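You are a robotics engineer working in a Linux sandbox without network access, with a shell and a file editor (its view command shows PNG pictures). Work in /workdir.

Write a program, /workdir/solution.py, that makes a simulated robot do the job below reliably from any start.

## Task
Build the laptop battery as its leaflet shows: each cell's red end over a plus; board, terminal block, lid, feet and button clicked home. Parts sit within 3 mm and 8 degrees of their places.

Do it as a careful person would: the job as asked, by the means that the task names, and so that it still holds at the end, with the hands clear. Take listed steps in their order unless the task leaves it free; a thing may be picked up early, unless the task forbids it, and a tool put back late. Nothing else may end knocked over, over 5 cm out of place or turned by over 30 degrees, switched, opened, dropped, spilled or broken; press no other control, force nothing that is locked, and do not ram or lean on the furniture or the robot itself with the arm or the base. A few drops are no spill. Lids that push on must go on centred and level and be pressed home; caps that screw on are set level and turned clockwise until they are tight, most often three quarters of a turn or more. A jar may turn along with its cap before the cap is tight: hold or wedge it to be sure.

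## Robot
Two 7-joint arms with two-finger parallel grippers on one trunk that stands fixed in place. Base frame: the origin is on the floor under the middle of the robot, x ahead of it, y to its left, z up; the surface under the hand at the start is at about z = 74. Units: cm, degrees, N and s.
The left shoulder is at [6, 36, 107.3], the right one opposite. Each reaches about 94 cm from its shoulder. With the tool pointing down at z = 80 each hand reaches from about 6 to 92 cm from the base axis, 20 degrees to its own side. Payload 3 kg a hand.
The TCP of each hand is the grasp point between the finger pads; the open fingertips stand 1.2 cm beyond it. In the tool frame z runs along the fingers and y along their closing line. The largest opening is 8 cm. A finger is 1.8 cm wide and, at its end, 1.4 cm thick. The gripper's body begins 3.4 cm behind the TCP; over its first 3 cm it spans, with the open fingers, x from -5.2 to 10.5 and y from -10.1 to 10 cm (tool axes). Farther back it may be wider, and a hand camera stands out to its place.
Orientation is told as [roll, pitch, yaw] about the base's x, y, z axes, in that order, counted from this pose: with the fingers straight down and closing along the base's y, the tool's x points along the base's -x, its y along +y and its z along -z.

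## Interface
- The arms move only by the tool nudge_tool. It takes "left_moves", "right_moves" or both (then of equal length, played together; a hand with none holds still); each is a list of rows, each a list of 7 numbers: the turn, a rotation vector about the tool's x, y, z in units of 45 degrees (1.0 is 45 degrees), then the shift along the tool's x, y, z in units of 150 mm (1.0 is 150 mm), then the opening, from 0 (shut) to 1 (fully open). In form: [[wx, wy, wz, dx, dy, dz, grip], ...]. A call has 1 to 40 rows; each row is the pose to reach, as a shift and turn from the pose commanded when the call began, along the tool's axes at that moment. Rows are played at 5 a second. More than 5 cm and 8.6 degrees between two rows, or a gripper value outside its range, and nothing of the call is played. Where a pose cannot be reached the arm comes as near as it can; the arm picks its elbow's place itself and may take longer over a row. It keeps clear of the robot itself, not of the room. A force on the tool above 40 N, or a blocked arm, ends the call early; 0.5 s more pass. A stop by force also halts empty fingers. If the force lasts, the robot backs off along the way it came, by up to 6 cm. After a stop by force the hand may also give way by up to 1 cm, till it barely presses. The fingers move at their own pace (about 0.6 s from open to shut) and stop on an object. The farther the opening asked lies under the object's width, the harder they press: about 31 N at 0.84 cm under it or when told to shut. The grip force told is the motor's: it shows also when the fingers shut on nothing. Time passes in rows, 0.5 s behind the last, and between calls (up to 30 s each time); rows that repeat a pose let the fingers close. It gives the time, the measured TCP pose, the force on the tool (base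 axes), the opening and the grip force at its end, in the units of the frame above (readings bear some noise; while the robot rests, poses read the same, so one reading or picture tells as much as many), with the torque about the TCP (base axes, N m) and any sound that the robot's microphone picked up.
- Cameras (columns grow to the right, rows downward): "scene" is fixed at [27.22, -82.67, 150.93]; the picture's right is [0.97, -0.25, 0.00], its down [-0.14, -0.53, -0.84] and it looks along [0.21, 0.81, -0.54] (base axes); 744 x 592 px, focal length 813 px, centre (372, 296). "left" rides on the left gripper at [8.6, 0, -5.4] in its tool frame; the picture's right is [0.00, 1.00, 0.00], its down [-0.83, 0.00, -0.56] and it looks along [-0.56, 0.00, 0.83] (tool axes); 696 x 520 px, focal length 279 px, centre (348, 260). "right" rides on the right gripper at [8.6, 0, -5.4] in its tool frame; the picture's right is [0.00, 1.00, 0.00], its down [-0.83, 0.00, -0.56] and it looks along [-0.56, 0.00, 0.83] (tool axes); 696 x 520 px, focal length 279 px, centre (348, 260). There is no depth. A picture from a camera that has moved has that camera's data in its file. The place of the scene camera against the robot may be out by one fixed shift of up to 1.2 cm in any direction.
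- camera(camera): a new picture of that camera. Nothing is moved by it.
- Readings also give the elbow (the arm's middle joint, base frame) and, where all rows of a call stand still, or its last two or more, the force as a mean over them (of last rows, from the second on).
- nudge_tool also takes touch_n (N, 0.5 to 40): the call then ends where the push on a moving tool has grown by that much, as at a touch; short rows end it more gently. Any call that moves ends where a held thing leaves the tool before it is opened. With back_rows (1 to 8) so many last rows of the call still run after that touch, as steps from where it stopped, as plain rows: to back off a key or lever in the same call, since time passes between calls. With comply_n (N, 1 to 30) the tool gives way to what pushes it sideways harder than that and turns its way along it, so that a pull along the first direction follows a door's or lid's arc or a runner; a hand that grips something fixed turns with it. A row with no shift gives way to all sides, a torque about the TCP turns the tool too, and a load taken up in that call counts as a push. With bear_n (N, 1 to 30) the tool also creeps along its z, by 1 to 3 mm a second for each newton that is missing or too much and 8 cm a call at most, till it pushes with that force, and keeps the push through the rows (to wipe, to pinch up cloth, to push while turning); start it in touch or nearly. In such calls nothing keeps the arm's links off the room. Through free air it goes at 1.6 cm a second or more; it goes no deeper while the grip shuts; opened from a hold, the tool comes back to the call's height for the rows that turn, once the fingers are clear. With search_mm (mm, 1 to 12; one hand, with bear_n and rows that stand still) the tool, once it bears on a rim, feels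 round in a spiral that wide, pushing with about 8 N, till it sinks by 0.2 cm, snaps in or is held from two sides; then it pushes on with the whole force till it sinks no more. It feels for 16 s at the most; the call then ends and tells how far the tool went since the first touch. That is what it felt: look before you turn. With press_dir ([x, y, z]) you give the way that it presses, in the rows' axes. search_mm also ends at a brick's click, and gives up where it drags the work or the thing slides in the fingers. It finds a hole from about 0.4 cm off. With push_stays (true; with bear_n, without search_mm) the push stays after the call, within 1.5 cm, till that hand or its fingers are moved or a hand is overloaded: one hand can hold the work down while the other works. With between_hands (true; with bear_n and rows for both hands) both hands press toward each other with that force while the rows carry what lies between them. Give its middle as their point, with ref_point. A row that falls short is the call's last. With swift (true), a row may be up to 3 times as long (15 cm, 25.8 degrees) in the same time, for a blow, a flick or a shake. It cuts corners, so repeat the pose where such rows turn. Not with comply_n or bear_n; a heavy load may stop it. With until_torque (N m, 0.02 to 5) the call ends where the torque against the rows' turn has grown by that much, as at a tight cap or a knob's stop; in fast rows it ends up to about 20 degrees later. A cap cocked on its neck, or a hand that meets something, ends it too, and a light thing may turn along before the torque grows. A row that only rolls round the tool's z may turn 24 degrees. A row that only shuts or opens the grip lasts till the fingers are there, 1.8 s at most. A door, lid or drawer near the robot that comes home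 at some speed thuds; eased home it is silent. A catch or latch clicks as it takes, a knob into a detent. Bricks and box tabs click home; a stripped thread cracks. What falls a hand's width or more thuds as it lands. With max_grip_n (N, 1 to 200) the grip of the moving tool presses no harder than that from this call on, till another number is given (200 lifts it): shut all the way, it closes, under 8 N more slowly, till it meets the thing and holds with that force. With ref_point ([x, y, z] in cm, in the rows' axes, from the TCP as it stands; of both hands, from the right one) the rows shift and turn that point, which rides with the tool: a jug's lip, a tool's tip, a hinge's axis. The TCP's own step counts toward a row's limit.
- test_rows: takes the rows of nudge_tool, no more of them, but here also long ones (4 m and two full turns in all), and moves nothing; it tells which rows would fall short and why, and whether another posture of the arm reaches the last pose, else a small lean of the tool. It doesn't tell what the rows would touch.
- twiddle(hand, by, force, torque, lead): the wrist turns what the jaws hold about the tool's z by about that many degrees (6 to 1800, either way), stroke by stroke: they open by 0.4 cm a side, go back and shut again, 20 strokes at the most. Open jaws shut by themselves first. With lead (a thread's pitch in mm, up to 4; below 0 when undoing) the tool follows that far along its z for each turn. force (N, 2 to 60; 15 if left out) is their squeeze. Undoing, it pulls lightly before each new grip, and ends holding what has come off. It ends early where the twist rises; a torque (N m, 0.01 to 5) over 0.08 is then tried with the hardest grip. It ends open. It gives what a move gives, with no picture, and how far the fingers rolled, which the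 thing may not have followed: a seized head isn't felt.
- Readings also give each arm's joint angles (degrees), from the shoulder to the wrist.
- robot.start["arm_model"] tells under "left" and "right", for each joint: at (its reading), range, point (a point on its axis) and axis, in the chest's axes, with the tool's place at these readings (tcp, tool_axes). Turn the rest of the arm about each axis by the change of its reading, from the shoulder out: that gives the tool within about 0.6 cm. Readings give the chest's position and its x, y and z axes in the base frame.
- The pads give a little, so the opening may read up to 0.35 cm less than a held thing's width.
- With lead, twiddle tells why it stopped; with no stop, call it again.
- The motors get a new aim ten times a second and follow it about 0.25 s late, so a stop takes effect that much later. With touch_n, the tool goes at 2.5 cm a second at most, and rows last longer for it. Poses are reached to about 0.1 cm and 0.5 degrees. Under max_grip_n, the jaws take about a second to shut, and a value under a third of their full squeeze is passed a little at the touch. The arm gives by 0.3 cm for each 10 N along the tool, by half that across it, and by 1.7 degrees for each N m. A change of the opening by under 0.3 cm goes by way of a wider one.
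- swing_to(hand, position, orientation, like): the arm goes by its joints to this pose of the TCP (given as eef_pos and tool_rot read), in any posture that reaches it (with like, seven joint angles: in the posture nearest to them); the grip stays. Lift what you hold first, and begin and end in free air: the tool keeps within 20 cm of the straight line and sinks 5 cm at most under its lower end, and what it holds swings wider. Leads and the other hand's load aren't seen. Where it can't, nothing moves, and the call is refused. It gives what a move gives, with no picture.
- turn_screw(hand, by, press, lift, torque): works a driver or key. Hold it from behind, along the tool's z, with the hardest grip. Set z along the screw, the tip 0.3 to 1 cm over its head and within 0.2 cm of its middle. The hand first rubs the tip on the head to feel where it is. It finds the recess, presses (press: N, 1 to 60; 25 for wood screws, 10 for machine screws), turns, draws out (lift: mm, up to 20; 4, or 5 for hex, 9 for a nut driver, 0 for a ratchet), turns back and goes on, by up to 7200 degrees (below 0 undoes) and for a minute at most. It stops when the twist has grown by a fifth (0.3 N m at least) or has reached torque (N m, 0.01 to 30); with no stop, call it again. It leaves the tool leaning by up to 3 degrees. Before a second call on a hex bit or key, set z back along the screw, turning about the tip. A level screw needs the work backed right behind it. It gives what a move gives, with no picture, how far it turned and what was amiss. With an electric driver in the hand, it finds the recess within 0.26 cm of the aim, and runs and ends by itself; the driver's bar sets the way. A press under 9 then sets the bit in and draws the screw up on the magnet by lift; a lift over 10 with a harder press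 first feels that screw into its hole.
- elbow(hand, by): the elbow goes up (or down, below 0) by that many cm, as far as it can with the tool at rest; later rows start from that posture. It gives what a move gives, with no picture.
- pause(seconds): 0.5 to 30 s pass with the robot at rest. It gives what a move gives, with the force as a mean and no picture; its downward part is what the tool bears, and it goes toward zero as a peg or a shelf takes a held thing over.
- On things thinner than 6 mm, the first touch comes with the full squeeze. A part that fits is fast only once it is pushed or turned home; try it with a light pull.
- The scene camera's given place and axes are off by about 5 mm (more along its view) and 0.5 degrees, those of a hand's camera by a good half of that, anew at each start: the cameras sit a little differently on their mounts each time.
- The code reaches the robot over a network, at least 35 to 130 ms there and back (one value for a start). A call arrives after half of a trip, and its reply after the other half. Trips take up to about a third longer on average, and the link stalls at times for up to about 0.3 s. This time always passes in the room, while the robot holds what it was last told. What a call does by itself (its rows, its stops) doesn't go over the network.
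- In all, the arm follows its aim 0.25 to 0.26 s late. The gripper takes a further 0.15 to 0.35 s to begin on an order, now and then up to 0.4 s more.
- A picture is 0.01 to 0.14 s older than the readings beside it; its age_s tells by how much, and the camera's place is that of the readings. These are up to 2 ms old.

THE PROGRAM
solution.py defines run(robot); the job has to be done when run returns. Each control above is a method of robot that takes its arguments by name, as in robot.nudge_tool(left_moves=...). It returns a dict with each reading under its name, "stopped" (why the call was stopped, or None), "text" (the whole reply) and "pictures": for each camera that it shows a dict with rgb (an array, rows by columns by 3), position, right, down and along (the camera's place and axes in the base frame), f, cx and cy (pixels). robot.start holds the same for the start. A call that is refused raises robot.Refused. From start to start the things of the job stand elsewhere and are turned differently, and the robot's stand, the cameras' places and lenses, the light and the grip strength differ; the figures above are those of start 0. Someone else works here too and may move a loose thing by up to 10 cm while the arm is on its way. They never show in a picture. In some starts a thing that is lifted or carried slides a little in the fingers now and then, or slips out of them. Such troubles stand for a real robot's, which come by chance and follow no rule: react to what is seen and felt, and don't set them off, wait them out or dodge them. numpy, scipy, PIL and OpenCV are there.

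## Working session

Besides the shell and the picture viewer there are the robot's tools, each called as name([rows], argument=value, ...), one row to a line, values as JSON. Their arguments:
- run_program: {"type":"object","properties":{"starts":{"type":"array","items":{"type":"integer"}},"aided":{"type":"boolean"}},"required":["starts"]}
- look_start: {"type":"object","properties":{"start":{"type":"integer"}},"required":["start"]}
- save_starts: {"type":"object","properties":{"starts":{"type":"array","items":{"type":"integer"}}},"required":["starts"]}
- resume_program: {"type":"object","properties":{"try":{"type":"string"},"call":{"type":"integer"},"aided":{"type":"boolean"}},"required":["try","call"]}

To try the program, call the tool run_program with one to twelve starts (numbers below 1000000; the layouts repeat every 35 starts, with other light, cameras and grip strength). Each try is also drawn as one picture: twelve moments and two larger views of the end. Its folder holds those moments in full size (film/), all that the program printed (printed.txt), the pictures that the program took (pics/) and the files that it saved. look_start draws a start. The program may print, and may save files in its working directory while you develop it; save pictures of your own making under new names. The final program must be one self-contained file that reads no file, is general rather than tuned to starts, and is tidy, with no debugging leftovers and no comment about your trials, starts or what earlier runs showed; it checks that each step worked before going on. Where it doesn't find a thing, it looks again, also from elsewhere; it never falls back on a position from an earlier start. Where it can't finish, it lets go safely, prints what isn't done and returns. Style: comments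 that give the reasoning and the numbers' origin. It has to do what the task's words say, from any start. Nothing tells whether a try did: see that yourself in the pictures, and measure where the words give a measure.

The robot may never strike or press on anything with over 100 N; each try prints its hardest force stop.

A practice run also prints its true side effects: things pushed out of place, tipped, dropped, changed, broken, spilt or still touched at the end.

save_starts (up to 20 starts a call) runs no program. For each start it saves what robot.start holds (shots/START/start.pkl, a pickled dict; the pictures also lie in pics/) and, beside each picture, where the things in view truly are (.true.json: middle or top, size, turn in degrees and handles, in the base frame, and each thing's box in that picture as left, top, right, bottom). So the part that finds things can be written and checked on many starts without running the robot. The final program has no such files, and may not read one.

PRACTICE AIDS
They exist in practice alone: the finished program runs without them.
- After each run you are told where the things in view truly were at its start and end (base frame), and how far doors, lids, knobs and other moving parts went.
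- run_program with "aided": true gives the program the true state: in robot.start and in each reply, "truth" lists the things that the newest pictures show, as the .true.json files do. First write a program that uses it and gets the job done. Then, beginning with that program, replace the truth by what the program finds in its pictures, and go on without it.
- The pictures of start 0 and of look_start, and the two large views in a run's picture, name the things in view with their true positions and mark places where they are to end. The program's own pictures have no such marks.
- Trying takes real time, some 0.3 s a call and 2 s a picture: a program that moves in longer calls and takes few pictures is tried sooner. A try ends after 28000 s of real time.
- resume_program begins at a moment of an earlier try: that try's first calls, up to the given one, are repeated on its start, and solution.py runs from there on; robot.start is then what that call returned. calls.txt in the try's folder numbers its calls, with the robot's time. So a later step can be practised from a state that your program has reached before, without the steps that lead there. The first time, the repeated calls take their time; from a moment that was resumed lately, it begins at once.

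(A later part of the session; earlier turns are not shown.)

```bash
cd /workdir && cat dev/src/80_planner.py
```

```text
# ---------------------------------------------------------------------------
# Planning grips, ways and viewpoints
# ---------------------------------------------------------------------------


def both_ways(*amounts):
    return (0, *(sign * amount for amount in amounts for sign in (1, -1)))


HEADROOM = 1.1         # things are carried low, so that one that slips out does not fall far
PITCHES = (*both_ways(7, 13, 19, 25), -31, 33, 42, 51)  # beyond these the hand meets the table
SHARES = both_ways(0.13, 0.25, 0.36, 0.45)  # of a thing's length, off its middle
GAPES = ((1.4, 0.0), (0.8, 0.4), (0.4, 1.5))  # opening beyond the thing's width, and its cost
ELBOW_ROOM = 13.8      # the elbow stands out 12.6 from its middle, whose place is foreseen within 0.7
WRIST_ROOM = 7.5       # the wrist stands out 6 from its middle
SWIVELS = (-20, -45, -65, -80, 0, 25)
INLAND = 17.0          # this far from the table's near edge, the stand lies between a cell and the edge
# Whether to stay low, the room to keep, and the length of a row. At speed the arm cuts corners.
CARRYING = ((True, 1.8, 1.4), (True, 0.3, 1.4), (False, 0.3, 1.4))
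EMPTY_HANDED = ((False, 1.8, 4.0), (False, 0.3, 1.5))
# Stops of a detour: share of the way to the table's middle, share of the lean kept, and rise.
LOW_DETOURS = ((), [(0.3, 1, 0)], [(0.6, 1, 0)], [(1, 1, 0)], [(1, 0, 0)], [(0.3, 1, 0), (1, 0, 0)])
HIGH_DETOURS = ((), [(0.3, 1, 0)], [(0, 1, 6)], [(0.6, 0.5, 0)], [(1, 0, 0)],
                [(0.3, 1, 0), (1, 0, 0)], [(0, 1, 9), (1, 0, 0)])


@dataclass(eq=False)
class Grip:
    tool: np.ndarray       # the tool's pose in the part's frame
    closing: tuple = None  # the part's direction that ends up along the closing line, if it is pinched
    middle: tuple = None   # a point of the part that ends up midway between the pads
    width: float = 0.0
    opening: float = 0.0
    spare: float = 0.0     # by how much it may be shallower
    cost: float = 0.0
    exact: bool = False    # whether it is good enough to build the part in

    def pinched(self, pose):
        """The part's pose in the tool's frame once the jaws have centred it and turned it into line."""
        in_line = turn(*swing(pose[:3, :3] @ self.closing, (0, 1, 0))) @ pose
        return shift(y=-carry(in_line, self.middle)[1]) @ in_line

    @cached_property
    def holding(self):
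        """The tool's pose in the part's frame after that."""
        return inv(self.pinched(inv(self.tool)))


@dataclass
class Plan:
    part: Part
    grip: Grip
    cost: float
    goal: np.ndarray       # the part's pose when it is let go
    seat: Seat = None      # without one, it is only set down to be gripped anew


@dataclass
class Route:
    joints: np.ndarray     # the posture to start in
    way: list              # the poses to pass
    step: float            # the length of a row


def lowest(solids):
    return min(middle[2, 3] - abs(middle[2, :3]) @ half for middle, half in solids)


def load_of(tool, held):
    return [(tool @ held.pose, held.kind.half)] if held else []


def underside(tool, load):
    return lowest([*finger_boxes(tool, FULL_OPENING), *body_boxes(tool), *load])


def uprightness(kind, pose):
    return max((pose @ twin)[2, 2] for twin in kind.twins)


@cache
def biting(pitch, depth):
    """The tool whose pads reach this deep below the origin, with the part below it centred there."""
    pads = carry(tool_pose((0, 0, 0), 0, pitch), PAD)
    rise = -pads[:, 2].min() - depth
    return tool_pose((-pads[pads[:, 2] + rise < 0, 0].mean(), 0, rise), 0, pitch)


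def pinches(kind, posture):
    """Ways to pinch, from above, a thing of this kind that rests in this posture."""
    disc = kind.axis is not None and abs(posture[2, kind.axis]) > 0.5
    upright = uprightness(kind, posture) > 0.5
    for yaw in range(0, 360, 15 if disc else 90):
        frame = turn(z=yaw)
        length, width, height = (2 * kind.extent(posture, axis) for axis in frame[:3, :3].T)
        closing = np.argmax(abs(frame[:3, 1] @ posture[:3, :3]))
        if width > FULL_OPENING - 1:
            continue
        proper = closing in kind.pinch and upright
        # Pads that end above the middle of a round thing would squeeze it out.
        least = height / 2 + 0.15 if kind.axis not in (None, closing) and not disc else min(0.28, height / 2)
        shares, skews, rolls = SHARES, (0,), (0,)
        if disc:
            shares = (0,)
        elif closing == kind.axis:
            shares, skews = both_ways(0.18, 0.36), both_ways(5, 10, 15, 19)
        elif kind is CELL:  # it turns into line most easily, and the pads can meet it anywhere around
            skews, rolls = both_ways(12, 25, 32, 38, 44, 50), both_ways(8, 15, 20)
        elif length > 1.9 * width < 4:
            # Closing fingers turn a slim thing into line, so they need not start in line with it.
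            skews = both_ways(12, 25, 38)
        for pitch, share, skew, roll in itertools.product(PITCHES, shares, skews, rolls):
            depth = max(kind.bite + 0.005 * abs(pitch) + (0 if proper else 0.2), least)
            depth = min(depth, height - max(0.04, 0.075 * height))  # the tips stay just off the table
            tool = (frame @ turn(x=roll) @ shift(share * length, 0, height / 2) @ turn(z=skew)
                    @ biting(pitch, round(depth, 2)))
            cost = (abs(pitch) / 12 + 6 * abs(share) + abs(skew) * (1 + abs(share)) / 6 + abs(roll) / 6
                    + (kind.pinch.index(closing) if proper and not disc else 0))
            exact = (proper and not skew and not roll and abs(pitch) <= 25
                     and abs(share) <= (0.25 if length > 4 else 0))
            # A fallen board cannot be stood up on the table, so it goes straight to its slot.
            exact |= kind is BOARD and not upright and closing in kind.pinch
            angle = np.radians(abs(skew))
            opening = (width + 2 * FINGER_HALF * np.sin(angle)) / np.cos(angle)
            across = (inv(posture) @ frame @ turn(x=roll))[:3, 1]
            yield Grip(inv(posture) @ tool, across, (0, 0, 0), width, opening, max(depth - least, 0), cost, exact)


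def socket_grips():
    """Near the leaflet the wide hand has no room across the lid, but it can hold the button's socket."""
    for yaw in (90, -90):
        tool = tool_pose(np.add(SOCKET_AT, (TIP - 0.05) * UP), yaw)  # the fingertips rest on the lid
        yield Grip(tool, tool[:3, 1], SOCKET_AT, SOCKET_LENGTH, SOCKET_LENGTH, 0.0, 5.0, True)


@cache
def grip_table(kind, face):
    grips = [*pinches(kind, inv(QUARTER_TURNS[face])), *(socket_grips() if kind is LID else ())]
    return sorted(grips, key=lambda grip: grip.cost)


@cache
def rightings(kind, face):
    """Grips that stand the thing more upright, with the postures in which it is let go and settles."""
    posture, found = inv(QUARTER_TURNS[face]), []
    for grip, side in itertools.product(grip_table(kind, face), (-1, 1)):
        settled = posture @ turn(*grip.closing * side * 90)
        if uprightness(kind, settled) < uprightness(kind, posture) + 0.5:
            continue
        # Over the table the hand can barely tip by 90 degrees. The thing falls the rest of the way,
        # safely so from a quarter of the lean at which it would topple back.
        lack = np.degrees(np.arctan2(kind.extent(posture), kind.extent(settled))) / 4
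        for angle in (90, 90 - lack):
            held = posture @ turn(*grip.closing * side * angle)
            tool = shift(z=kind.extent(held)) @ held @ grip.holding
            if lowest(body_boxes(tool)) > 0.11 and lowest(finger_boxes(tool, grip.width)) > 0.03:
                found.append((grip, held, settled))
                break
    return found


def needs_righting(part):
    return uprightness(part.kind, levelled(part.pose)) < 0.5 and part.kind is not BOARD


class Planner:
    def __init__(self, arm, bench):
        self.arm, self.bench = arm, bench
        self.shunned = []          # poses of the tool that have led to trouble
        # A place from where any turn of the hand is free: before the tray, at an easy reach.
        self.hub = carry(bench.frame, (0, -6, 17))
        outward = (self.hub - arm.shoulder) * [1, 1, 0]
        self.hub += unit(outward) * (np.clip(norm(outward), 46, 60) - norm(outward))

    def body(self, tool):
        return body_boxes(tool) + [self.arm.wrist_box(tool)]

    def clearance(self, tool, opening, load=()):
        """How far the hand and its load are from the wall and the leaflet."""
        return gaps([*self.body(tool), *finger_boxes(tool, opening), *load], self.bench.tall).min()

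    def airy(self, tool, opening, load=(), margin=0.3):
        return self.arm.reaches(tool) and self.clearance(tool, opening, load) > margin

    def body_fits(self, tool, opening, things):
        if any(norm(difference(tool, other) / (3, 3, 3, 12, 12, 12)) < 1 for other in self.shunned):
            return False
        return self.airy(tool, opening) and gaps(self.body(tool), [self.bench.table, *things]).min() > 0.1

    def fingers_fit(self, tool, opening, things):
        fingers = finger_boxes(tool, opening)
        return (lowest(fingers) > self.bench.frame[2, 3] - 0.03
                and gaps(fingers + finger_boxes(tool, opening + 0.3), things).min() > 0.02)

    def hover(self, tool, load=(), extra=0.0):
        """The pose right above this one from which the hand and its load can travel."""
        return shift(z=max(0.0, self.bench.top() + HEADROOM + extra - underside(tool, load))) @ tool

    def effort(self, start, goal):
        """A small cost for turning the wrist, and more near its stops, where the elbow swings out."""
        turning = self.arm.coordinates(start)[6] - self.arm.coordinates(goal)[6]
        return abs(turning) / 360 + ramp(abs(self.arm.twist(goal)), 115, 150)

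    def with_room(self, part, grip, things):
        """The grip as deep and as wide open as there is room for, or None."""
        # A part that is propped up a little can also be gripped as if it lay level.
        level = levelled(part.pose)
        for frame in (part.pose, level)[:1 + (3 < norm(difference(level, part.pose)[3:]) < 25)]:
            tool = frame @ grip.tool
            if not (self.body_fits(tool, grip.opening + 0.4, [part.solid, *things])
                    and self.airy(shift(z=4) @ tool, grip.opening)):
                continue
            for lift, (extra, cost) in itertools.product(np.linspace(0, grip.spare, 2 + int(grip.spare / 0.2)), GAPES):
                lifted, opening = shift(z=lift) @ tool, min(grip.opening + extra, FULL_OPENING)
                if self.fingers_fit(lifted, opening, things + self.bench.tall):
                    return replace(grip, tool=inv(part.pose) @ lifted, opening=opening,
                                   cost=grip.cost + cost + 8 * lift)
        return None

    def drop_at(self, seat, tool):
        """How far above its seat the part stays when the fingers come down on the rim."""
        rim = {TRAY: TRAY_RIM, LID: LID_TOP}[seat.host] - (1.0 if seat.kind is LID else 0.0)
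        tips = lowest(finger_boxes(tool, 2 * seat.kind.extent(self.bench.seat_pose(seat), tool[:3, 1])))
        return max(0.0, self.bench.hosts[seat.host][2, 3] + rim + 0.06 - tips)

    def seat_fits(self, seat, tool, width, things):
        """Whether the hand, holding the part like this, gets it far enough into its seat."""
        drop = self.drop_at(seat, tool)
        tool = shift(z=drop) @ tool
        neighbours = [other.solid for other in self.bench.built.values() if other.kind is not LID]
        return (drop < seat.fall and self.body_fits(tool, width + 0.5, things)
                and gaps(finger_boxes(tool, width), [self.bench.table, *neighbours]).min() > -0.15)

    def to_seat(self, part, seat, things):
        """The best plan that takes the part straight to its seat, or None."""
        best = None
        goals = [self.bench.seat_pose(seat) @ twin for twin in part.kind.twins]
        for grip in grip_table(part.kind, face_up(part.pose)):
            if best and grip.cost >= best.cost:
                break
            from_above = [goal for goal in goals if grip.exact and (goal @ grip.tool)[2, 2] < -0.7]
            grip = from_above and self.with_room(part, grip, things)
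            for goal in from_above if grip else ():
                start, tool = part.pose @ grip.tool, goal @ grip.tool
                cost = grip.cost + self.effort(self.arm.aim, start) + self.effort(start, tool)
                if not (best and cost >= best.cost) and self.seat_fits(seat, tool, grip.width, things):
                    best = Plan(part, grip, cost, goal, seat)
        return best

    def free_spots(self, part, things):
        """Places on the bare table, roomy and in easy reach, the best first."""
        bench = self.bench
        spots = plane_grid(bench.frame, (bench.left + 20, bench.right), (bench.near + 7, 20), 1.5).reshape(-1, 3)
        room = gaps([(shift(*spot + 0.3 * UP), np.zeros(3)) for spot in spots],
                    [bench.under_leaflet, *things]).min(1) - min(max(part.kind.half), 3.5)
        reach = norm((spots - self.arm.shoulder)[:, :2], axis=1)
        worth = np.minimum(room, 4) - norm(spots - part.place, axis=1) / 30 - ramp(abs(reach - 54), 12, 26) * 4
        worth += np.minimum(bench.from_edge(spots), INLAND) / 4
        chosen = []
        for index in np.argsort(-worth):
            if room[index] > 0 and len(chosen) < 10 and all(norm(spots[index] - spot) > 4 for spot in chosen):
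                chosen.append(spots[index])
        return chosen

    def rest_fits(self, part, tool, width, things):
        """Whether the hand can let the part go here; if a fingertip touches first, the part falls a little."""
        return (gaps([part.solid], things).min() > 0.5 and self.body_fits(tool, width + 1, things)
                and self.fingers_fit(shift(z=0.3) @ tool, width + 0.4, things))

    def promising(self, part, seat, things):
        """Whether the job can go on once the part rests like this."""
        if part.kind is not seat.kind:
            return True
        if needs_righting(part):
            return any(self.with_room(part, grip, things) for grip, *_ in rightings(part.kind, face_up(part.pose)))
        return self.to_seat(part, seat, things) is not None

    def to_table(self, part, seat, things):
        """A plan that sets the part down where it can be gripped better, more upright if need be."""
        kind, face = part.kind, face_up(part.pose)
        posture, spots, hopeless = inv(QUARTER_TURNS[face]), self.free_spots(part, things), set()
        yaws = yaw_of(part.pose @ inv(posture)) + np.array(sorted(range(-150, 181, 30), key=abs))
        as_it_lies = [(grip, posture, posture) for grip in grip_table(kind, face)]
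        for ways in (rightings(kind, face) if needs_righting(part) else [], as_it_lies):
            ways = ((self.with_room(part, grip, things), postures) for grip, *postures in ways)
            for grip, postures in itertools.islice((way for way in ways if way[0]), 30):
                options = [[shift(*spot + kind.extent(posture) * UP) @ turn(z=yaw) @ posture for posture in postures]
                           for spot, yaw in itertools.product(spots, yaws)]
                for goal, settled in sorted(options, key=lambda option: self.arm.strained(option[0] @ grip.holding)):
                    if (settled.tobytes() not in hopeless
                            and self.rest_fits(Part(kind, goal), goal @ grip.holding, grip.width, things)):
                        if self.promising(Part(kind, settled), seat, things):
                            return Plan(part, grip, grip.cost, goal)
                        hopeless.add(settled.tobytes())
        return None

    def drawn_out(self, part, _seat, things):
        """A plan that draws the part over the table, under the shut fingertips, to where it can be gripped."""
        kind, face = part.kind, face_up(part.pose)
        if kind.axis is not None and abs(part.pose[2, kind.axis]) < 0.7:
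            return None  # it would roll away
        top = shift(*part.place + kind.extent(levelled(part.pose)) * UP)
        tools = [top @ turn(z=yaw) @ biting(pitch, 0.01)
                 for pitch in (0, 25, -25, 42) for yaw in sorted(range(-180, 180, 30), key=abs)]
        for distance, yaw in itertools.product((6, 10, 3, 14, 1.5), range(0, 360, 15)):
            way = [shift(*carry(turn(z=yaw), (along, 0, 0))) for along in np.linspace(0, distance, 8)]
            moved = Part(kind, way[-1] @ part.pose)
            room = gaps([(step @ part.pose, kind.half) for step in way], things + self.bench.tall).min(1)
            if (room.min() < min(room[0], 0) - 0.15 or not self.bench.on_table(corners(moved.solid)).all()
                    or not any(self.with_room(moved, grip, things) for grip in grip_table(kind, face)[:200])):
                continue
            for tool in tools:
                if all(self.body_fits(step @ tool, 0, things) and self.fingers_fit(shift(z=0.1) @ step @ tool, 0, things)
                       for step in (shift(z=4), *way)):
                    return Plan(part, Grip(inv(part.pose) @ tool), distance, moved.pose)
        return None

    def ways(self, start, goal, held):
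        """(poses to pass, step) for ways on which the hand and its load are free, the safest first.

        A part is carried slowly, and if it can be, low and far from the table's near edge:
        a cell that slips out can roll for 20 cm and more.
        """
        def detour(tool, low, share, lean, rise):
            c = self.arm.coordinates(tool)
            along, _, height = carry(inv(bench.frame), c[:3])
            middle = carry(bench.frame, (np.clip(along, -12, 12), -4, height)) if low else self.hub
            tool = self.arm.untwisted(c[:3] + share * (middle - c[:3]) + rise * UP, lean * c[3:6], c[6])
            return self.hover(tool, load_of(tool, held))

        def inland(tool):
            return bench.from_edge(place_of(tool)) > min(INLAND, *(
                bench.from_edge(place_of(end)) + norm(place_of(tool - end)) / 2 - 1 for end in ends))

        def passable(tool, margin):
            # The ends may be tight, so the margin grows with the distance from them.
            away = min(norm(difference(end, tool) * [1, 1, 1, 0.1, 0.1, 0.1]) for end in ends)
            load = load_of(tool, held)
            return away < 0.5 or (self.airy(tool, self.arm.opening, load, margin * min(away / 10, 1))
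                                  and underside(tool, load) > top + HEADROOM / 3)

        bench, top, ends = self.bench, self.bench.top(), (start, goal)
        for low, margin, step in CARRYING if held else EMPTY_HANDED:
            detours = LOW_DETOURS if low else HIGH_DETOURS
            for out, back in sorted(itertools.product(range(len(detours)), repeat=2), key=sum):
                way = [start, *(detour(start, low, *stop) for stop in detours[out]),
                       *(detour(goal, low, *stop) for stop in detours[back][::-1]), goal]
                if all((not low or inland(tool)) and passable(tool, margin) for tool in self.arm.path(way)):
                    yield way, step

    def wall_room(self, joints):
        """How much farther from the wall the elbow and the wrist are than they have to be."""
        _, hinges, _ = self.arm.chain(joints)
        elbow, wrist = carry(inv(self.bench.frame), hinges[3:5])[:, 0] - self.bench.left
        return min(elbow - ELBOW_ROOM, wrist - WRIST_ROOM)

    def followable(self, joints, way):
        """Whether the arm follows this way with its joints in range and its links off the wall."""
        def room(joints):
            low, high = self.arm.ranges.T
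            # The shoulder flips over past a swivel of 100 degrees, a wrist that is bent back past a roll of 80.
            unflipped = min(100 - abs(joints[2]), max(80 - abs(joints[4]), joints[5] + 4))
            angle = min(*(joints - low), *(high - joints), unflipped)
            return min(self.wall_room(joints), (angle - 4) / 20)

        least = min(room(joints) - 0.3, 0.0)
        for tool in self.arm.path(way):
            joints = self.arm.towards(joints, tool)
            if room(joints) < least:
                return False
        return True

    def route(self, start, postures, goal, landing, held):
        """A route, from one of these postures, to a goal from which the hand can go on to land."""
        for way, step in itertools.islice(self.ways(start, goal, held), 6):
            for joints in postures:
                if self.followable(joints, [*way, landing]):
                    return Route(joints, way[1:], step)
        return None

    def viewpoints(self, place, offset, yaws):
        """Free poses from which the camera sees this place, as nearly from this offset as can be."""
        inward = unit((self.hub - place - offset) * [1, 1, 0])
        for aside, yaw, pitch in itertools.product(range(0, 30, 3), yaws, (12, 0, 25)):
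            tool = tool_pose((0, 0, 0), yaw, pitch)
            tool = shift(*place + offset + aside * inward - carry(tool, CAMERA_AT)) @ tool
            ahead = carry(inv(tool), place) - CAMERA_AT
            in_view = -0.05 < -ahead[0] / ahead[2] < 1.0 and abs(ahead[1]) < 0.8 * ahead[2]
            if in_view and self.airy(tool, FULL_OPENING, margin=2.0):
                yield tool
```

```bash
cd /workdir && cat dev/src/65_search.py dev/src/70_bench.py
```

```text
# ---------------------------------------------------------------------------
# Searching the table
# ---------------------------------------------------------------------------

LABEL_LEVELS = (-0.45, -0.75)  # log brightness halfway between label and lid, in light and in shade


class Chart:
    """A level plane as several views show it together; each point mostly from right above."""

    def __init__(self, views, frame, x, y, pitch):
        self.origin, self.pitch = frame @ shift(x[0], y[0]), pitch
        grid = plane_grid(frame, x, y, pitch)
        self.xs = x[0] + pitch * np.arange(grid.shape[1])
        self.ys = y[0] + pitch * np.arange(grid.shape[0])
        total = np.zeros((*grid.shape[:2], 6), np.float32)
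        rough = np.array([view.worth(grid[::10, ::10]) for view in views])
        for view, matters in zip(views, rough > 0.15 * rough.max(0)):
            if not matters.any():
                continue
            patch = tuple(slice(max(10 * at.min() - 10, 0), 10 * at.max() + 11) for at in matters.nonzero())
            tones = view.tones_at(grid[patch]).astype(np.float32)
            dx, dy = slopes(tones - 0.7 * blur(tones, 3))  # which takes out soft shadows
            xx, yy, xy = (np.einsum("ijk,ijk->ij", a, b) for a, b in ((dx, dx), (dy, dy), (dx, dy)))
            power = xx + yy + 0.5 * blur(xx + yy, 3) + (FAINT / 2) ** 2
            # Twice an edge's angle, so that dark to light counts the same as light to dark.
            layers = np.dstack([tones, (xx - yy) / power, 2 * xy / power, np.ones_like(power)])
            total[patch] += layers * view.worth(grid[patch])[..., None]
        weight = total[..., 5:] + 1e-12
        self.tones, self.seen = total[..., :3] / weight, weight[..., 0] > 1e-5
        self.grain = blur(total[..., 3:5] / weight, 0.8)

    def places(self, pixels):
        return carry(self.origin, np.c_[np.asarray(pixels) * self.pitch, np.zeros(len(pixels))])


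def top_outline(kind, posture):
    """The outline seen from above, as four sides: its height, points and outward normals."""
    x, y, z = abs(posture[:3, :3]) @ kind.half
    if kind.axis is not None and abs(posture[2, kind.axis]) > 0.5:
        return 2 * z, circle(x).reshape(4, 8, 2), circle(1.0).reshape(4, 8, 2)
    share = np.linspace(0.1, 0.9, 8)[:, None]
    sides = sides_of(rectangle((-x, x), (-y, y)), 0)
    points = np.array([a + (b - a) * share for a, b, _ in sides])
    normals = np.array([[out] * len(share) for _, _, out in sides])
    return 2 * z if kind.axis is None else z, points[..., :2], normals[..., :2]


def outline_matches(chart, kind, posture, allowed, count):
    """(score, place, yaw) where the chart shows this outline with the kind's tint in it."""
    _, outline, normals = top_outline(kind, posture)
    like = (kind.likeness(chart.tones) * chart.seen).astype(np.float32)
    # A plate may stand on the white cell rest, so it has to stand out by brightness instead.
    standing_out = 3 * chart.tones[..., 0] if kind is PLATE else like
    busy = blur(norm(chart.grain, axis=-1), 6) > (0.12 if max(kind.size) < 10 else 0.0)
    spots = np.argwhere((busy & (blur(like, 1.5) > 0.12))[::2, ::2])[:, ::-1] * 2
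    spots = spots[allowed(chart.places(spots))]
    best, best_yaw = np.zeros((2, *like.shape), np.float32)

    def around(image, points, yaw):
        offsets = np.rint(points @ turn(z=yaw)[:2, :2].T / chart.pitch).astype(int)
        strides = (1, like.shape[1])
        index = (spots @ strides)[:, None, None] + offsets @ strides
        return image.reshape(like.size, *image.shape[2:]).take(index, axis=0, mode="clip")

    # One step of the yaw moves the outline's ends by 2.5 pixels.
    for yaw in np.arange(0.0, 180.0, min(15.0, np.degrees(2.5 * chart.pitch / max(kind.half)))):
        doubled = 2 * (np.arctan2(normals[..., 1], normals[..., 0]) + np.radians(yaw))
        wanted = np.float32(np.dstack([np.cos(doubled), np.sin(doubled)]))
        sides = np.einsum("nsij,sij->ns", around(chart.grain, outline, yaw), wanted) / 8
        inner, outer = 0.7 * outline[:, 1::5], (outline + 3.5 * chart.pitch * normals)[:, 1::5]
        contrast = around(standing_out, inner, yaw) - around(standing_out, outer, yaw)
        sides += 0.4 * np.clip(contrast, -0.7, 0.7).mean(2)
        tinted = ramp(around(like, inner, yaw).mean((1, 2)), 0.05, 0.5)
        score = (sides.mean(1) + sides.min(1)) / 2 * tinted
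        better = score > best[spots[:, 1], spots[:, 0]]
        at = spots[better, 1], spots[better, 0]
        best[at], best_yaw[at] = score[better], yaw
    return [(best[at], chart.places([at[::-1]])[0], best_yaw[at]) for at in peaks(best, 4, 0.08, count)]


def lids_by_label(view):
    """Rough poses of the lid, however it leans: its label is a bright quadrangle on a dark ground."""
    label = np.c_[LABEL, np.full(4, LID_TOP)]
    brightness = (tones_of(view.fine_rgb / np.float32(256)) - view.camera.table_tone)[..., 0]
    for level in LABEL_LEVELS:
        for contour in cv2.findContours(np.uint8(brightness > level), cv2.RETR_LIST, cv2.CHAIN_APPROX_SIMPLE)[0]:
            outline = cv2.approxPolyDP(cv2.convexHull(contour, clockwise=True), 6, True)[:, 0]
            if len(outline) != 4 or cv2.contourArea(contour) < max(1200, 0.9 * cv2.contourArea(outline)):
                continue
            for pixels in (np.roll(outline, first, 0) for first in range(4)):
                pose = view.locate(label, pixels)
                miss = abs(view.project(carry(pose, label)) - pixels).max()
                if miss < 2 and pose[2, 2] > 0.2 and -2 < pose[2, 3] - TABLE_ABOUT < 8:
                    yield pose


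def nearest_views(views, place, count=5):
    showing = [view for view in views if view.shows(place[None])[0]]
    return sorted(showing, key=lambda view: norm((view.eye - place) * [1, 1, 0.5]))[:count]


def right_way_round(kind, pose, views, screens=()):
    """Of the poses with this same outline, the one whose marks lie where the views see them."""
    def tone(twin, points):
        return np.mean(tones_on(views, pose @ twin, np.array(points), screens), axis=0)

    if kind is CELL:
        return pose @ max(HALF_TURNS, key=lambda twin: tone(twin, [(2.5, 0, 0.8), (2.9, 0, 0.8)])[1])
    if kind is BOARD:  # its gold fingers are at the lower edge
        fingers = [(0, y, -0.65) for y in np.linspace(-1.8, 1.8, 30)]
        return pose @ max(FLIPS, key=lambda flip: tone(flip, fingers) @ (1, 1, -1) + (pose @ flip)[2, 2])
    if kind is LID:  # the white label reaches farther towards the window
        label_end = [(x, y, LID_TOP) for x in (4.0, 4.7, 5.4) for y in (-1.5, 0, 1.5)]
        return pose @ max(HALF_TURNS, key=lambda twin: min(tone(twin, label_end)[0], LABEL_LEVELS[1]))
    return pose


def mark_evidence(kind, pose, views, screens):
    """Above 0 if the face that should bear the mark looks marked, below 0 if it looks plain."""
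    face = pose @ shift(z=kind.marked_face * kind.half[2])
    points = plane_grid(face, *np.outer(kind.half[:2], (-0.55, 0.55)), 0.04)

    def facing(view):
        return (kind.marked_face * unit(view.eye - place_of(face)) @ pose[:3, 2] > 0.25
                and view.sees(points.reshape(-1, 3), screens).all())

    def roughness(view):
        lengthwise = view.tones_at(points).mean(int(kind.half[1] > kind.half[0]))
        return norm(np.std(lengthwise[3:] - lengthwise[:-3], axis=0))

    dbg('MARK', kind.name, pose[:3, 2], *(100 * float(roughness(view)) for view in filter(facing, views)))
    return np.log(max(map(roughness, filter(facing, views)), default=kind.mark) / kind.mark)


class Sweep:
    """Some views of one area of the table, which is given by its spans in the frame."""

    def __init__(self, views, frame, x, y):
        self.views, self.frame, self.spans = views, frame, (x, y)
        self.charts = {}

    def covers(self, place):
        return all(low < at < high for at, (low, high) in zip(carry(inv(self.frame), place), self.spans))

    def chart(self, height, pitch):
        key = round(height * 2) / 2, pitch
        if key not in self.charts:
            self.charts[key] = Chart(self.views, self.frame @ shift(z=key[0]), *self.spans, pitch)
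        return self.charts[key]

    def guesses(self, kind, posture, floor, allowed, count):
        """(score, rough pose) where such a thing may rest on a floor this high above the table."""
        pitch = 0.25 if max(kind.size) > 10 else 0.1
        chart = self.chart(floor + top_outline(kind, posture)[0], pitch)
        height = self.frame[2, 3] + floor + kind.extent(posture)
        return [(score, shift(*place[:2], height) @ turn(z=yaw_of(self.frame) + yaw) @ posture)
                for score, place, yaw in outline_matches(chart, kind, posture, allowed, count)]


# ---------------------------------------------------------------------------
# The bench: what stands where
# ---------------------------------------------------------------------------

SURE = 0.42            # true things score this and more, look-alikes less
LIKELY = 0.3           # enough for a thing seen just where it is expected
SUSPECT = 0.2          # enough to go and look from close by
CLUTTER = 0.23         # where there are many edges, as in the tray, look-alikes score this much more


def first_line(places, strength, start):
    """Middle of the first long straight line beyond start, counted from the jig outward."""
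    beyond = (places / start > 1) & (strength > 0.25)
    if not beyond.any():
        raise Setback("an edge of the table is not in view")
    close = beyond & (abs(places) < abs(places[beyond]).min() + 2.5)
    return np.average(places[close], weights=strength[close])


def table_edges(chart):
    """The table's left (at the wall), right and near edge; the jig is screwed on square to them."""
    across = np.percentile(chart.grain[abs(chart.ys) < 20, :, 0], 30, axis=0)
    along = np.percentile(-chart.grain[:, abs(chart.xs) < 24, 0], 30, axis=1)
    # The kit's own long edges all lie nearer to the jig than these starts.
    return (first_line(chart.xs, across, -33), first_line(chart.xs, across, 22),
            first_line(chart.ys, along, -18))


def find_leaflet(chart, frame, views):
    """The leaflet, by its foot line: white behind it, and table before it and beside its ends."""
    whiteness = blur(np.clip(chart.tones[..., 2], 0, 0.08), 1.5)
    inside = np.c_[np.linspace(-1, 1, 15) * (LEAFLET.half[0] - 1), np.full(15, 0.7)]
    outside = np.r_[inside[1:-1] * [1, -1], inside[[0, -1]] * [1.1, 1]]
    feet = plane_grid(inv(chart.origin) @ frame, (-25, 25), (8, 30), 0.4)[..., :2].reshape(-1, 1, 2)

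    def contrast(yaw):
        white, table = (sample(whiteness, (feet + points @ turn(z=yaw)[:2, :2].T) / chart.pitch)
                        for points in (inside, outside))
        return (white - table).mean(1)

    yaw = max(range(-25, 26), key=lambda yaw: contrast(yaw).max())
    foot = chart.origin @ shift(*feet[contrast(yaw).argmax(), 0], 0.5) @ turn(z=yaw)
    guess = foot @ LEAFLET.postures[0] @ shift(y=LEAFLET.half[1])
    leaflet = fit(LEAFLET, guess, views, lying_slack(LEAFLET, guess, 0.6, 0.1, 0.7, 1.0))
    if leaflet.support < SURE:
        raise Setback("the leaflet is not in view")
    return leaflet


def within(places, solids, margin=0.0):
    """Which places lie, seen from above, inside one of these level boxes."""
    inside = np.zeros(len(places), bool)
    for middle, half in solids:
        level = np.c_[places[:, :2], np.full(len(places), middle[2, 3])]
        inside |= (abs(carry(inv(middle), level)) < half + margin).all(1)
    return inside


class Bench:
    def __init__(self, views, tray):
        self.frame = tray
        self.hosts = {TRAY: tray}  # what parts are built into; the lid joins it later
        chart = Chart(views, tray, (-55, 45), (-35, 34), 0.25)
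        self.left, self.right, self.near = table_edges(chart)
        leaflet = find_leaflet(chart, tray, views).pose
        x, y, z = LEAFLET.half
        foot = shift(*carry(leaflet, (0, -y, 0))) @ turn(z=yaw_of(leaflet))
        self.under_leaflet = box(foot, (-x, x), (0, 30), (-1, 1))
        self.tall = [box(tray, (self.left - 20, self.left), (-90, 90), (-50, 120)),
                     box(leaflet, (-x, x), (-y, y), (-12, z))]
        self.table = box(tray, (self.left, 90), (self.near, 90), (-4, 0))
        self.jig = box(tray, (-15.6, 15.6), (-4.6, 4.6), (0, 0.8))
        self.shell = [box(tray, x, y, (0, top)) for x, y, top in TRAY_BUILD]
        # Another kit lies on the next table; a cell can roll onto the low rims of its first things.
        self.next_rims = box(tray, (self.right + 7, self.right + 12), (self.near, 32), (0, 0.45))
        next_kit = box(tray, (self.right + 12, 90), (self.near, 90), (0, 2))
        self.fixtures = [self.jig, self.next_rims, next_kit, *self.shell]
        self.trivets = []          # low things that parts may stand on
        self.slots = []            # poses in which the stand holds a board
        self.slot_walls = []
        self.loose, self.built = [], {}
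        self.covered = False       # whether the lid may hide what is in the tray

    def seat_pose(self, seat):
        return self.hosts[seat.host] @ shift(*seat.place)

    def empty_seats(self, kind):
        return [seat for seat in SEATS if seat.kind is kind and seat.host in self.hosts and seat not in self.built]

    def uncovered(self, seat):
        return not self.covered or LID in (seat.host, seat.kind)

    def seat_under(self, part):
        """(seat, the part's pose in it) if the part already stands in an empty seat of its own."""
        for seat, twin in itertools.product(self.empty_seats(part.kind), part.kind.twins):
            pose = self.seat_pose(seat) @ twin
            miss = difference(pose, part.pose)
            askew = norm(miss[3:])
            if part.kind.axis is not None:
                askew = angle_between(pose[:3, part.kind.axis], part.pose[:3, part.kind.axis])
            if norm(miss[:2]) < 0.3 and abs(miss[2]) < seat.entry and askew < 10:
                return seat, pose
        return None

    def things(self, but=()):
        """Boxes of all that stands on the table."""
        parts = [*self.loose, *self.built.values()]
        return self.fixtures + self.slot_walls + [part.solid for part in parts if part not in but]

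    def top(self):
        """The height of the tallest of them."""
        return max(middle[2, 3] + abs(middle[2, :3]) @ half for middle, half in self.things())

    def has_room(self, part, others=()):
        """Whether a part can be there at all: the jig's orange corners look much like the button."""
        taken = [other.solid for other in (*self.loose, *self.built.values(), *others)]
        return bool(self.seat_under(part)) or gaps([part.kernel], [self.table, *self.fixtures, *taken]).min() > -0.05

    def screens(self, but=None):
        """What can hide a part in the tray or in the stand; the tray's depths are too dark to count."""
        depths = box(self.frame, (-13.6, 13.6), (-2.9, 2.9), (0, 1.45))
        return [depths, *self.shell, *self.slot_walls,
                *((part.pose, 0.9 * part.kind.half) for part in self.built.values() if part is not but)]

    def sweep(self, views, around=None, radius=0.0):
        x, y = (self.left, self.right + 15), (self.near - 1, 32)
        if around is not None:
            u, v, _ = carry(inv(self.frame), around)
            x, y = (u - radius, u + radius), (v - radius, v + radius)
        return Sweep(views, self.frame, x, y)

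    def from_edge(self, places):
        return carry(inv(self.frame), places)[..., 1] - self.near

    def on_jig(self, part):
        return within(part.place[None], [self.jig])[0]

    def in_clutter(self, part):
        return within(part.place[None], [self.jig, self.next_rims])[0]

    def credit(self, part):
        """Its score, less what a look-alike would gain at its place; few of those stand right in a seat."""
        return part.score - CLUTTER * self.in_clutter(part) / (2 if self.seat_under(part) else 1)

    def on_table(self, places):
        u, v, _ = carry(inv(self.frame), places).T
        return ((self.left + 0.7 < u) & (u < self.right + 7) & (v > self.near)
                & ~within(places, [self.under_leaflet, self.jig]))

    def find_fixtures(self, sweep):
        """The cell rest with its pegs, and the stand with its five slots."""
        for kind, top in ((REST, 0.65), (STAND, 0.5)):
            found = [fit(kind, guess, nearest_views(sweep.views, place_of(guess)),
                         lying_slack(kind, guess, 0.3, 0, 0, 1))
                     for _, guess in sweep.guesses(kind, UPRIGHT, 0.0, self.on_table, 3)]
            best = max(found, key=lambda part: part.score, default=None)
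            if best is None or best.score < LIKELY:
                continue
            (x, y, z), base = kind.half, best.pose @ shift(z=-kind.half[2])
            self.trivets.append(box(base, (-x, x), (-y, y), (0, top)))
            if kind is STAND:
                middles = [base @ shift(along) for along in (-8, -4, 0, 4, 8)]
                self.slots = [middle @ shift(z=top + BOARD.half[2]) for middle in middles]
                self.slot_walls = [box(middle, (-0.5, 0.5), (-2.8, 2.8), (0, 1.2)) for middle in middles]
        self.fixtures += self.trivets

    def at_rest(self, kind, guess, views):
        """The part near this pose: level on the table or in its slot, unless something props it up."""
        screens = self.screens()
        lean = 2.0 if kind is LID else 6.0
        level = levelled(guess)
        slotted = kind is BOARD and level[2, 2] > 0.5 and within(place_of(level)[None], self.slot_walls)[0]
        level[2, 3] = self.frame[2, 3] + kind.extent(level) + STAND.size[2] * slotted
        flat = fit(kind, level, views, lying_slack(kind, level, 0.3, 0.02, 0.1, lean / 2), screens)
        room = gaps([flat.solid], self.things()).min()
        if room > 0.5:
            return flat
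        propped = fit(kind, guess, views, lying_slack(kind, guess, 0.3, 0.3, lean, lean / 2), screens)
        return flat if (slotted or room > -0.25) and flat.support > propped.support - 0.06 else propped

    def refit(self, kind, guess, views):
        """The same, the right way round; a rough guess may mislead about that, so it is asked twice."""
        part = self.at_rest(kind, right_way_round(kind, guess, views, self.screens()), views)
        pose = right_way_round(kind, part.pose, views, self.screens())
        return part if np.allclose(pose, part.pose) else self.at_rest(kind, pose, views)

    def candidates(self, kind, sweep, count, fallen):
        """The best fit at each likely spot, the likeliest first; `fallen` also tries unusual rests."""
        floors = [(0.0, self.on_table), (0.5, lambda places: within(places, self.trivets, 2.0))]
        if fallen:
            floors += [(height, lambda places: within(places, [self.jig], 1.0))
                       for height in (0.8, 1.4, 2.0, 2.6, 3.2)]
            floors += [(0.3, lambda places: within(places, [self.next_rims], 1.0))]
        berths = [(1.0, slot) for slot in self.slots if kind is BOARD]
        berths += [(0.35, self.seat_pose(seat)) for seat in self.empty_seats(kind) if fallen]
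        guesses = [(score, pose) for score, pose in berths if sweep.covers(place_of(pose))]
        if kind is LID and fallen:
            guesses += [(1.0, pose) for view in sweep.views for pose in lids_by_label(view)]
        for posture in kind.postures if fallen or kind is PLATE else kind.postures[:1]:
            for floor, allowed in floors:
                guesses += sweep.guesses(kind, posture, floor, allowed, 4 + 3 * count)
        guesses = [pose for _, pose in sorted(guesses, key=lambda guess: -guess[0])]
        while guesses:
            spot = place_of(guesses[0])
            here = [norm((place_of(guess) - spot)[:2]) < 1.5 for guess in guesses]
            views = nearest_views(sweep.views, spot)
            if views:
                fits = [self.refit(kind, guess, views) for guess in itertools.compress(guesses, here)]
                yield max(fits, key=lambda part: part.score)
            guesses = [guess for guess, tried in zip(guesses, here) if not tried]

    def missing(self, kind):
        known = [*self.loose, *self.built.values()]
        return sum(seat.kind is kind for seat in SEATS) - sum(part.kind is kind for part in known)

    def suspects(self, kind, sweep, fallen):
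        """Fits that may be the parts of this kind that are not accounted for, the best first."""
        count, sure, doubtful = self.missing(kind), [], []
        for part in itertools.islice(self.candidates(kind, sweep, count, fallen), 12 + 4 * count):
            if part.score > SUSPECT and self.has_room(part, sure):
                (sure if part.score > SURE and not self.in_clutter(part) else doubtful).append(part)
            if len(sure) == count:
                break
        return sorted(sure + doubtful, key=self.credit, reverse=True)[:count + 3]

    def closer(self, part, views):
        """The part as close views show it; it may have toppled or lean, or the first fit may have erred."""
        def worth(one):
            return self.has_room(one) * (one.score + 0.04 * (one is same))

        kind = part.kind
        sweep = self.sweep(views, part.place, max(kind.half) + 2.5)
        same = self.refit(kind, part.pose, views)
        best = max([same, *itertools.islice(self.candidates(kind, sweep, 0, True), 3)], key=worth)
        if len(kind.postures) > 1:
            same, lengthwise = best, np.eye(3)[np.argmax(kind.size)]
            best = max([same, *(self.refit(kind, same.pose @ turn(*roll * lengthwise), views)
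                                for roll in (-45, -22, 22, 45))], key=worth)
        if not self.has_room(best) or best.score < LIKELY:
            return None
        if kind.marked_face:
            as_is, flipped = (mark_evidence(kind, best.pose @ flip, views, self.screens()) for flip in FLIPS)
            best.pose = best.pose @ FLIPS[int(flipped > as_is + 0.1)]
        return best

    def still_there(self, part, views, lean=0.3, up=0.03):
        """The part as these views show it, or None if it is not where it was or not the same way round."""
        screens = self.screens(but=part)
        for aside in (0.15, 0.04):  # with more freedom, a fit can stray to a neighbour's edges
            seen = fit(part.kind, part.pose, views, lying_slack(part.kind, part.pose, aside, up, lean, 2.0), screens)
            same_way = np.allclose(right_way_round(part.kind, seen.pose, views, screens), seen.pose)
            dbg('THERE', part.kind.name, part in self.built.values(), len(views), lean, difference(part.pose, seen.pose), seen.support, seen.tint, same_way)
            if norm((seen.place - part.place)[:2]) < 0.3:
                return seen if same_way and seen.score > LIKELY else None
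        return None

    def forget_moved(self, views):
        """Strike out the parts that these views ought to show and do not."""
        def gone(part):
            above = [view for view in nearest_views(views, part.place, 3)
                     if angle_between(view.eye - part.place, UP) < 35]
            return bool(above) and self.still_there(part, above) is None

        self.loose = [part for part in self.loose if not gone(part)]
        self.built = {seat: part for seat, part in self.built.items() if not (self.uncovered(seat) and gone(part))}
```

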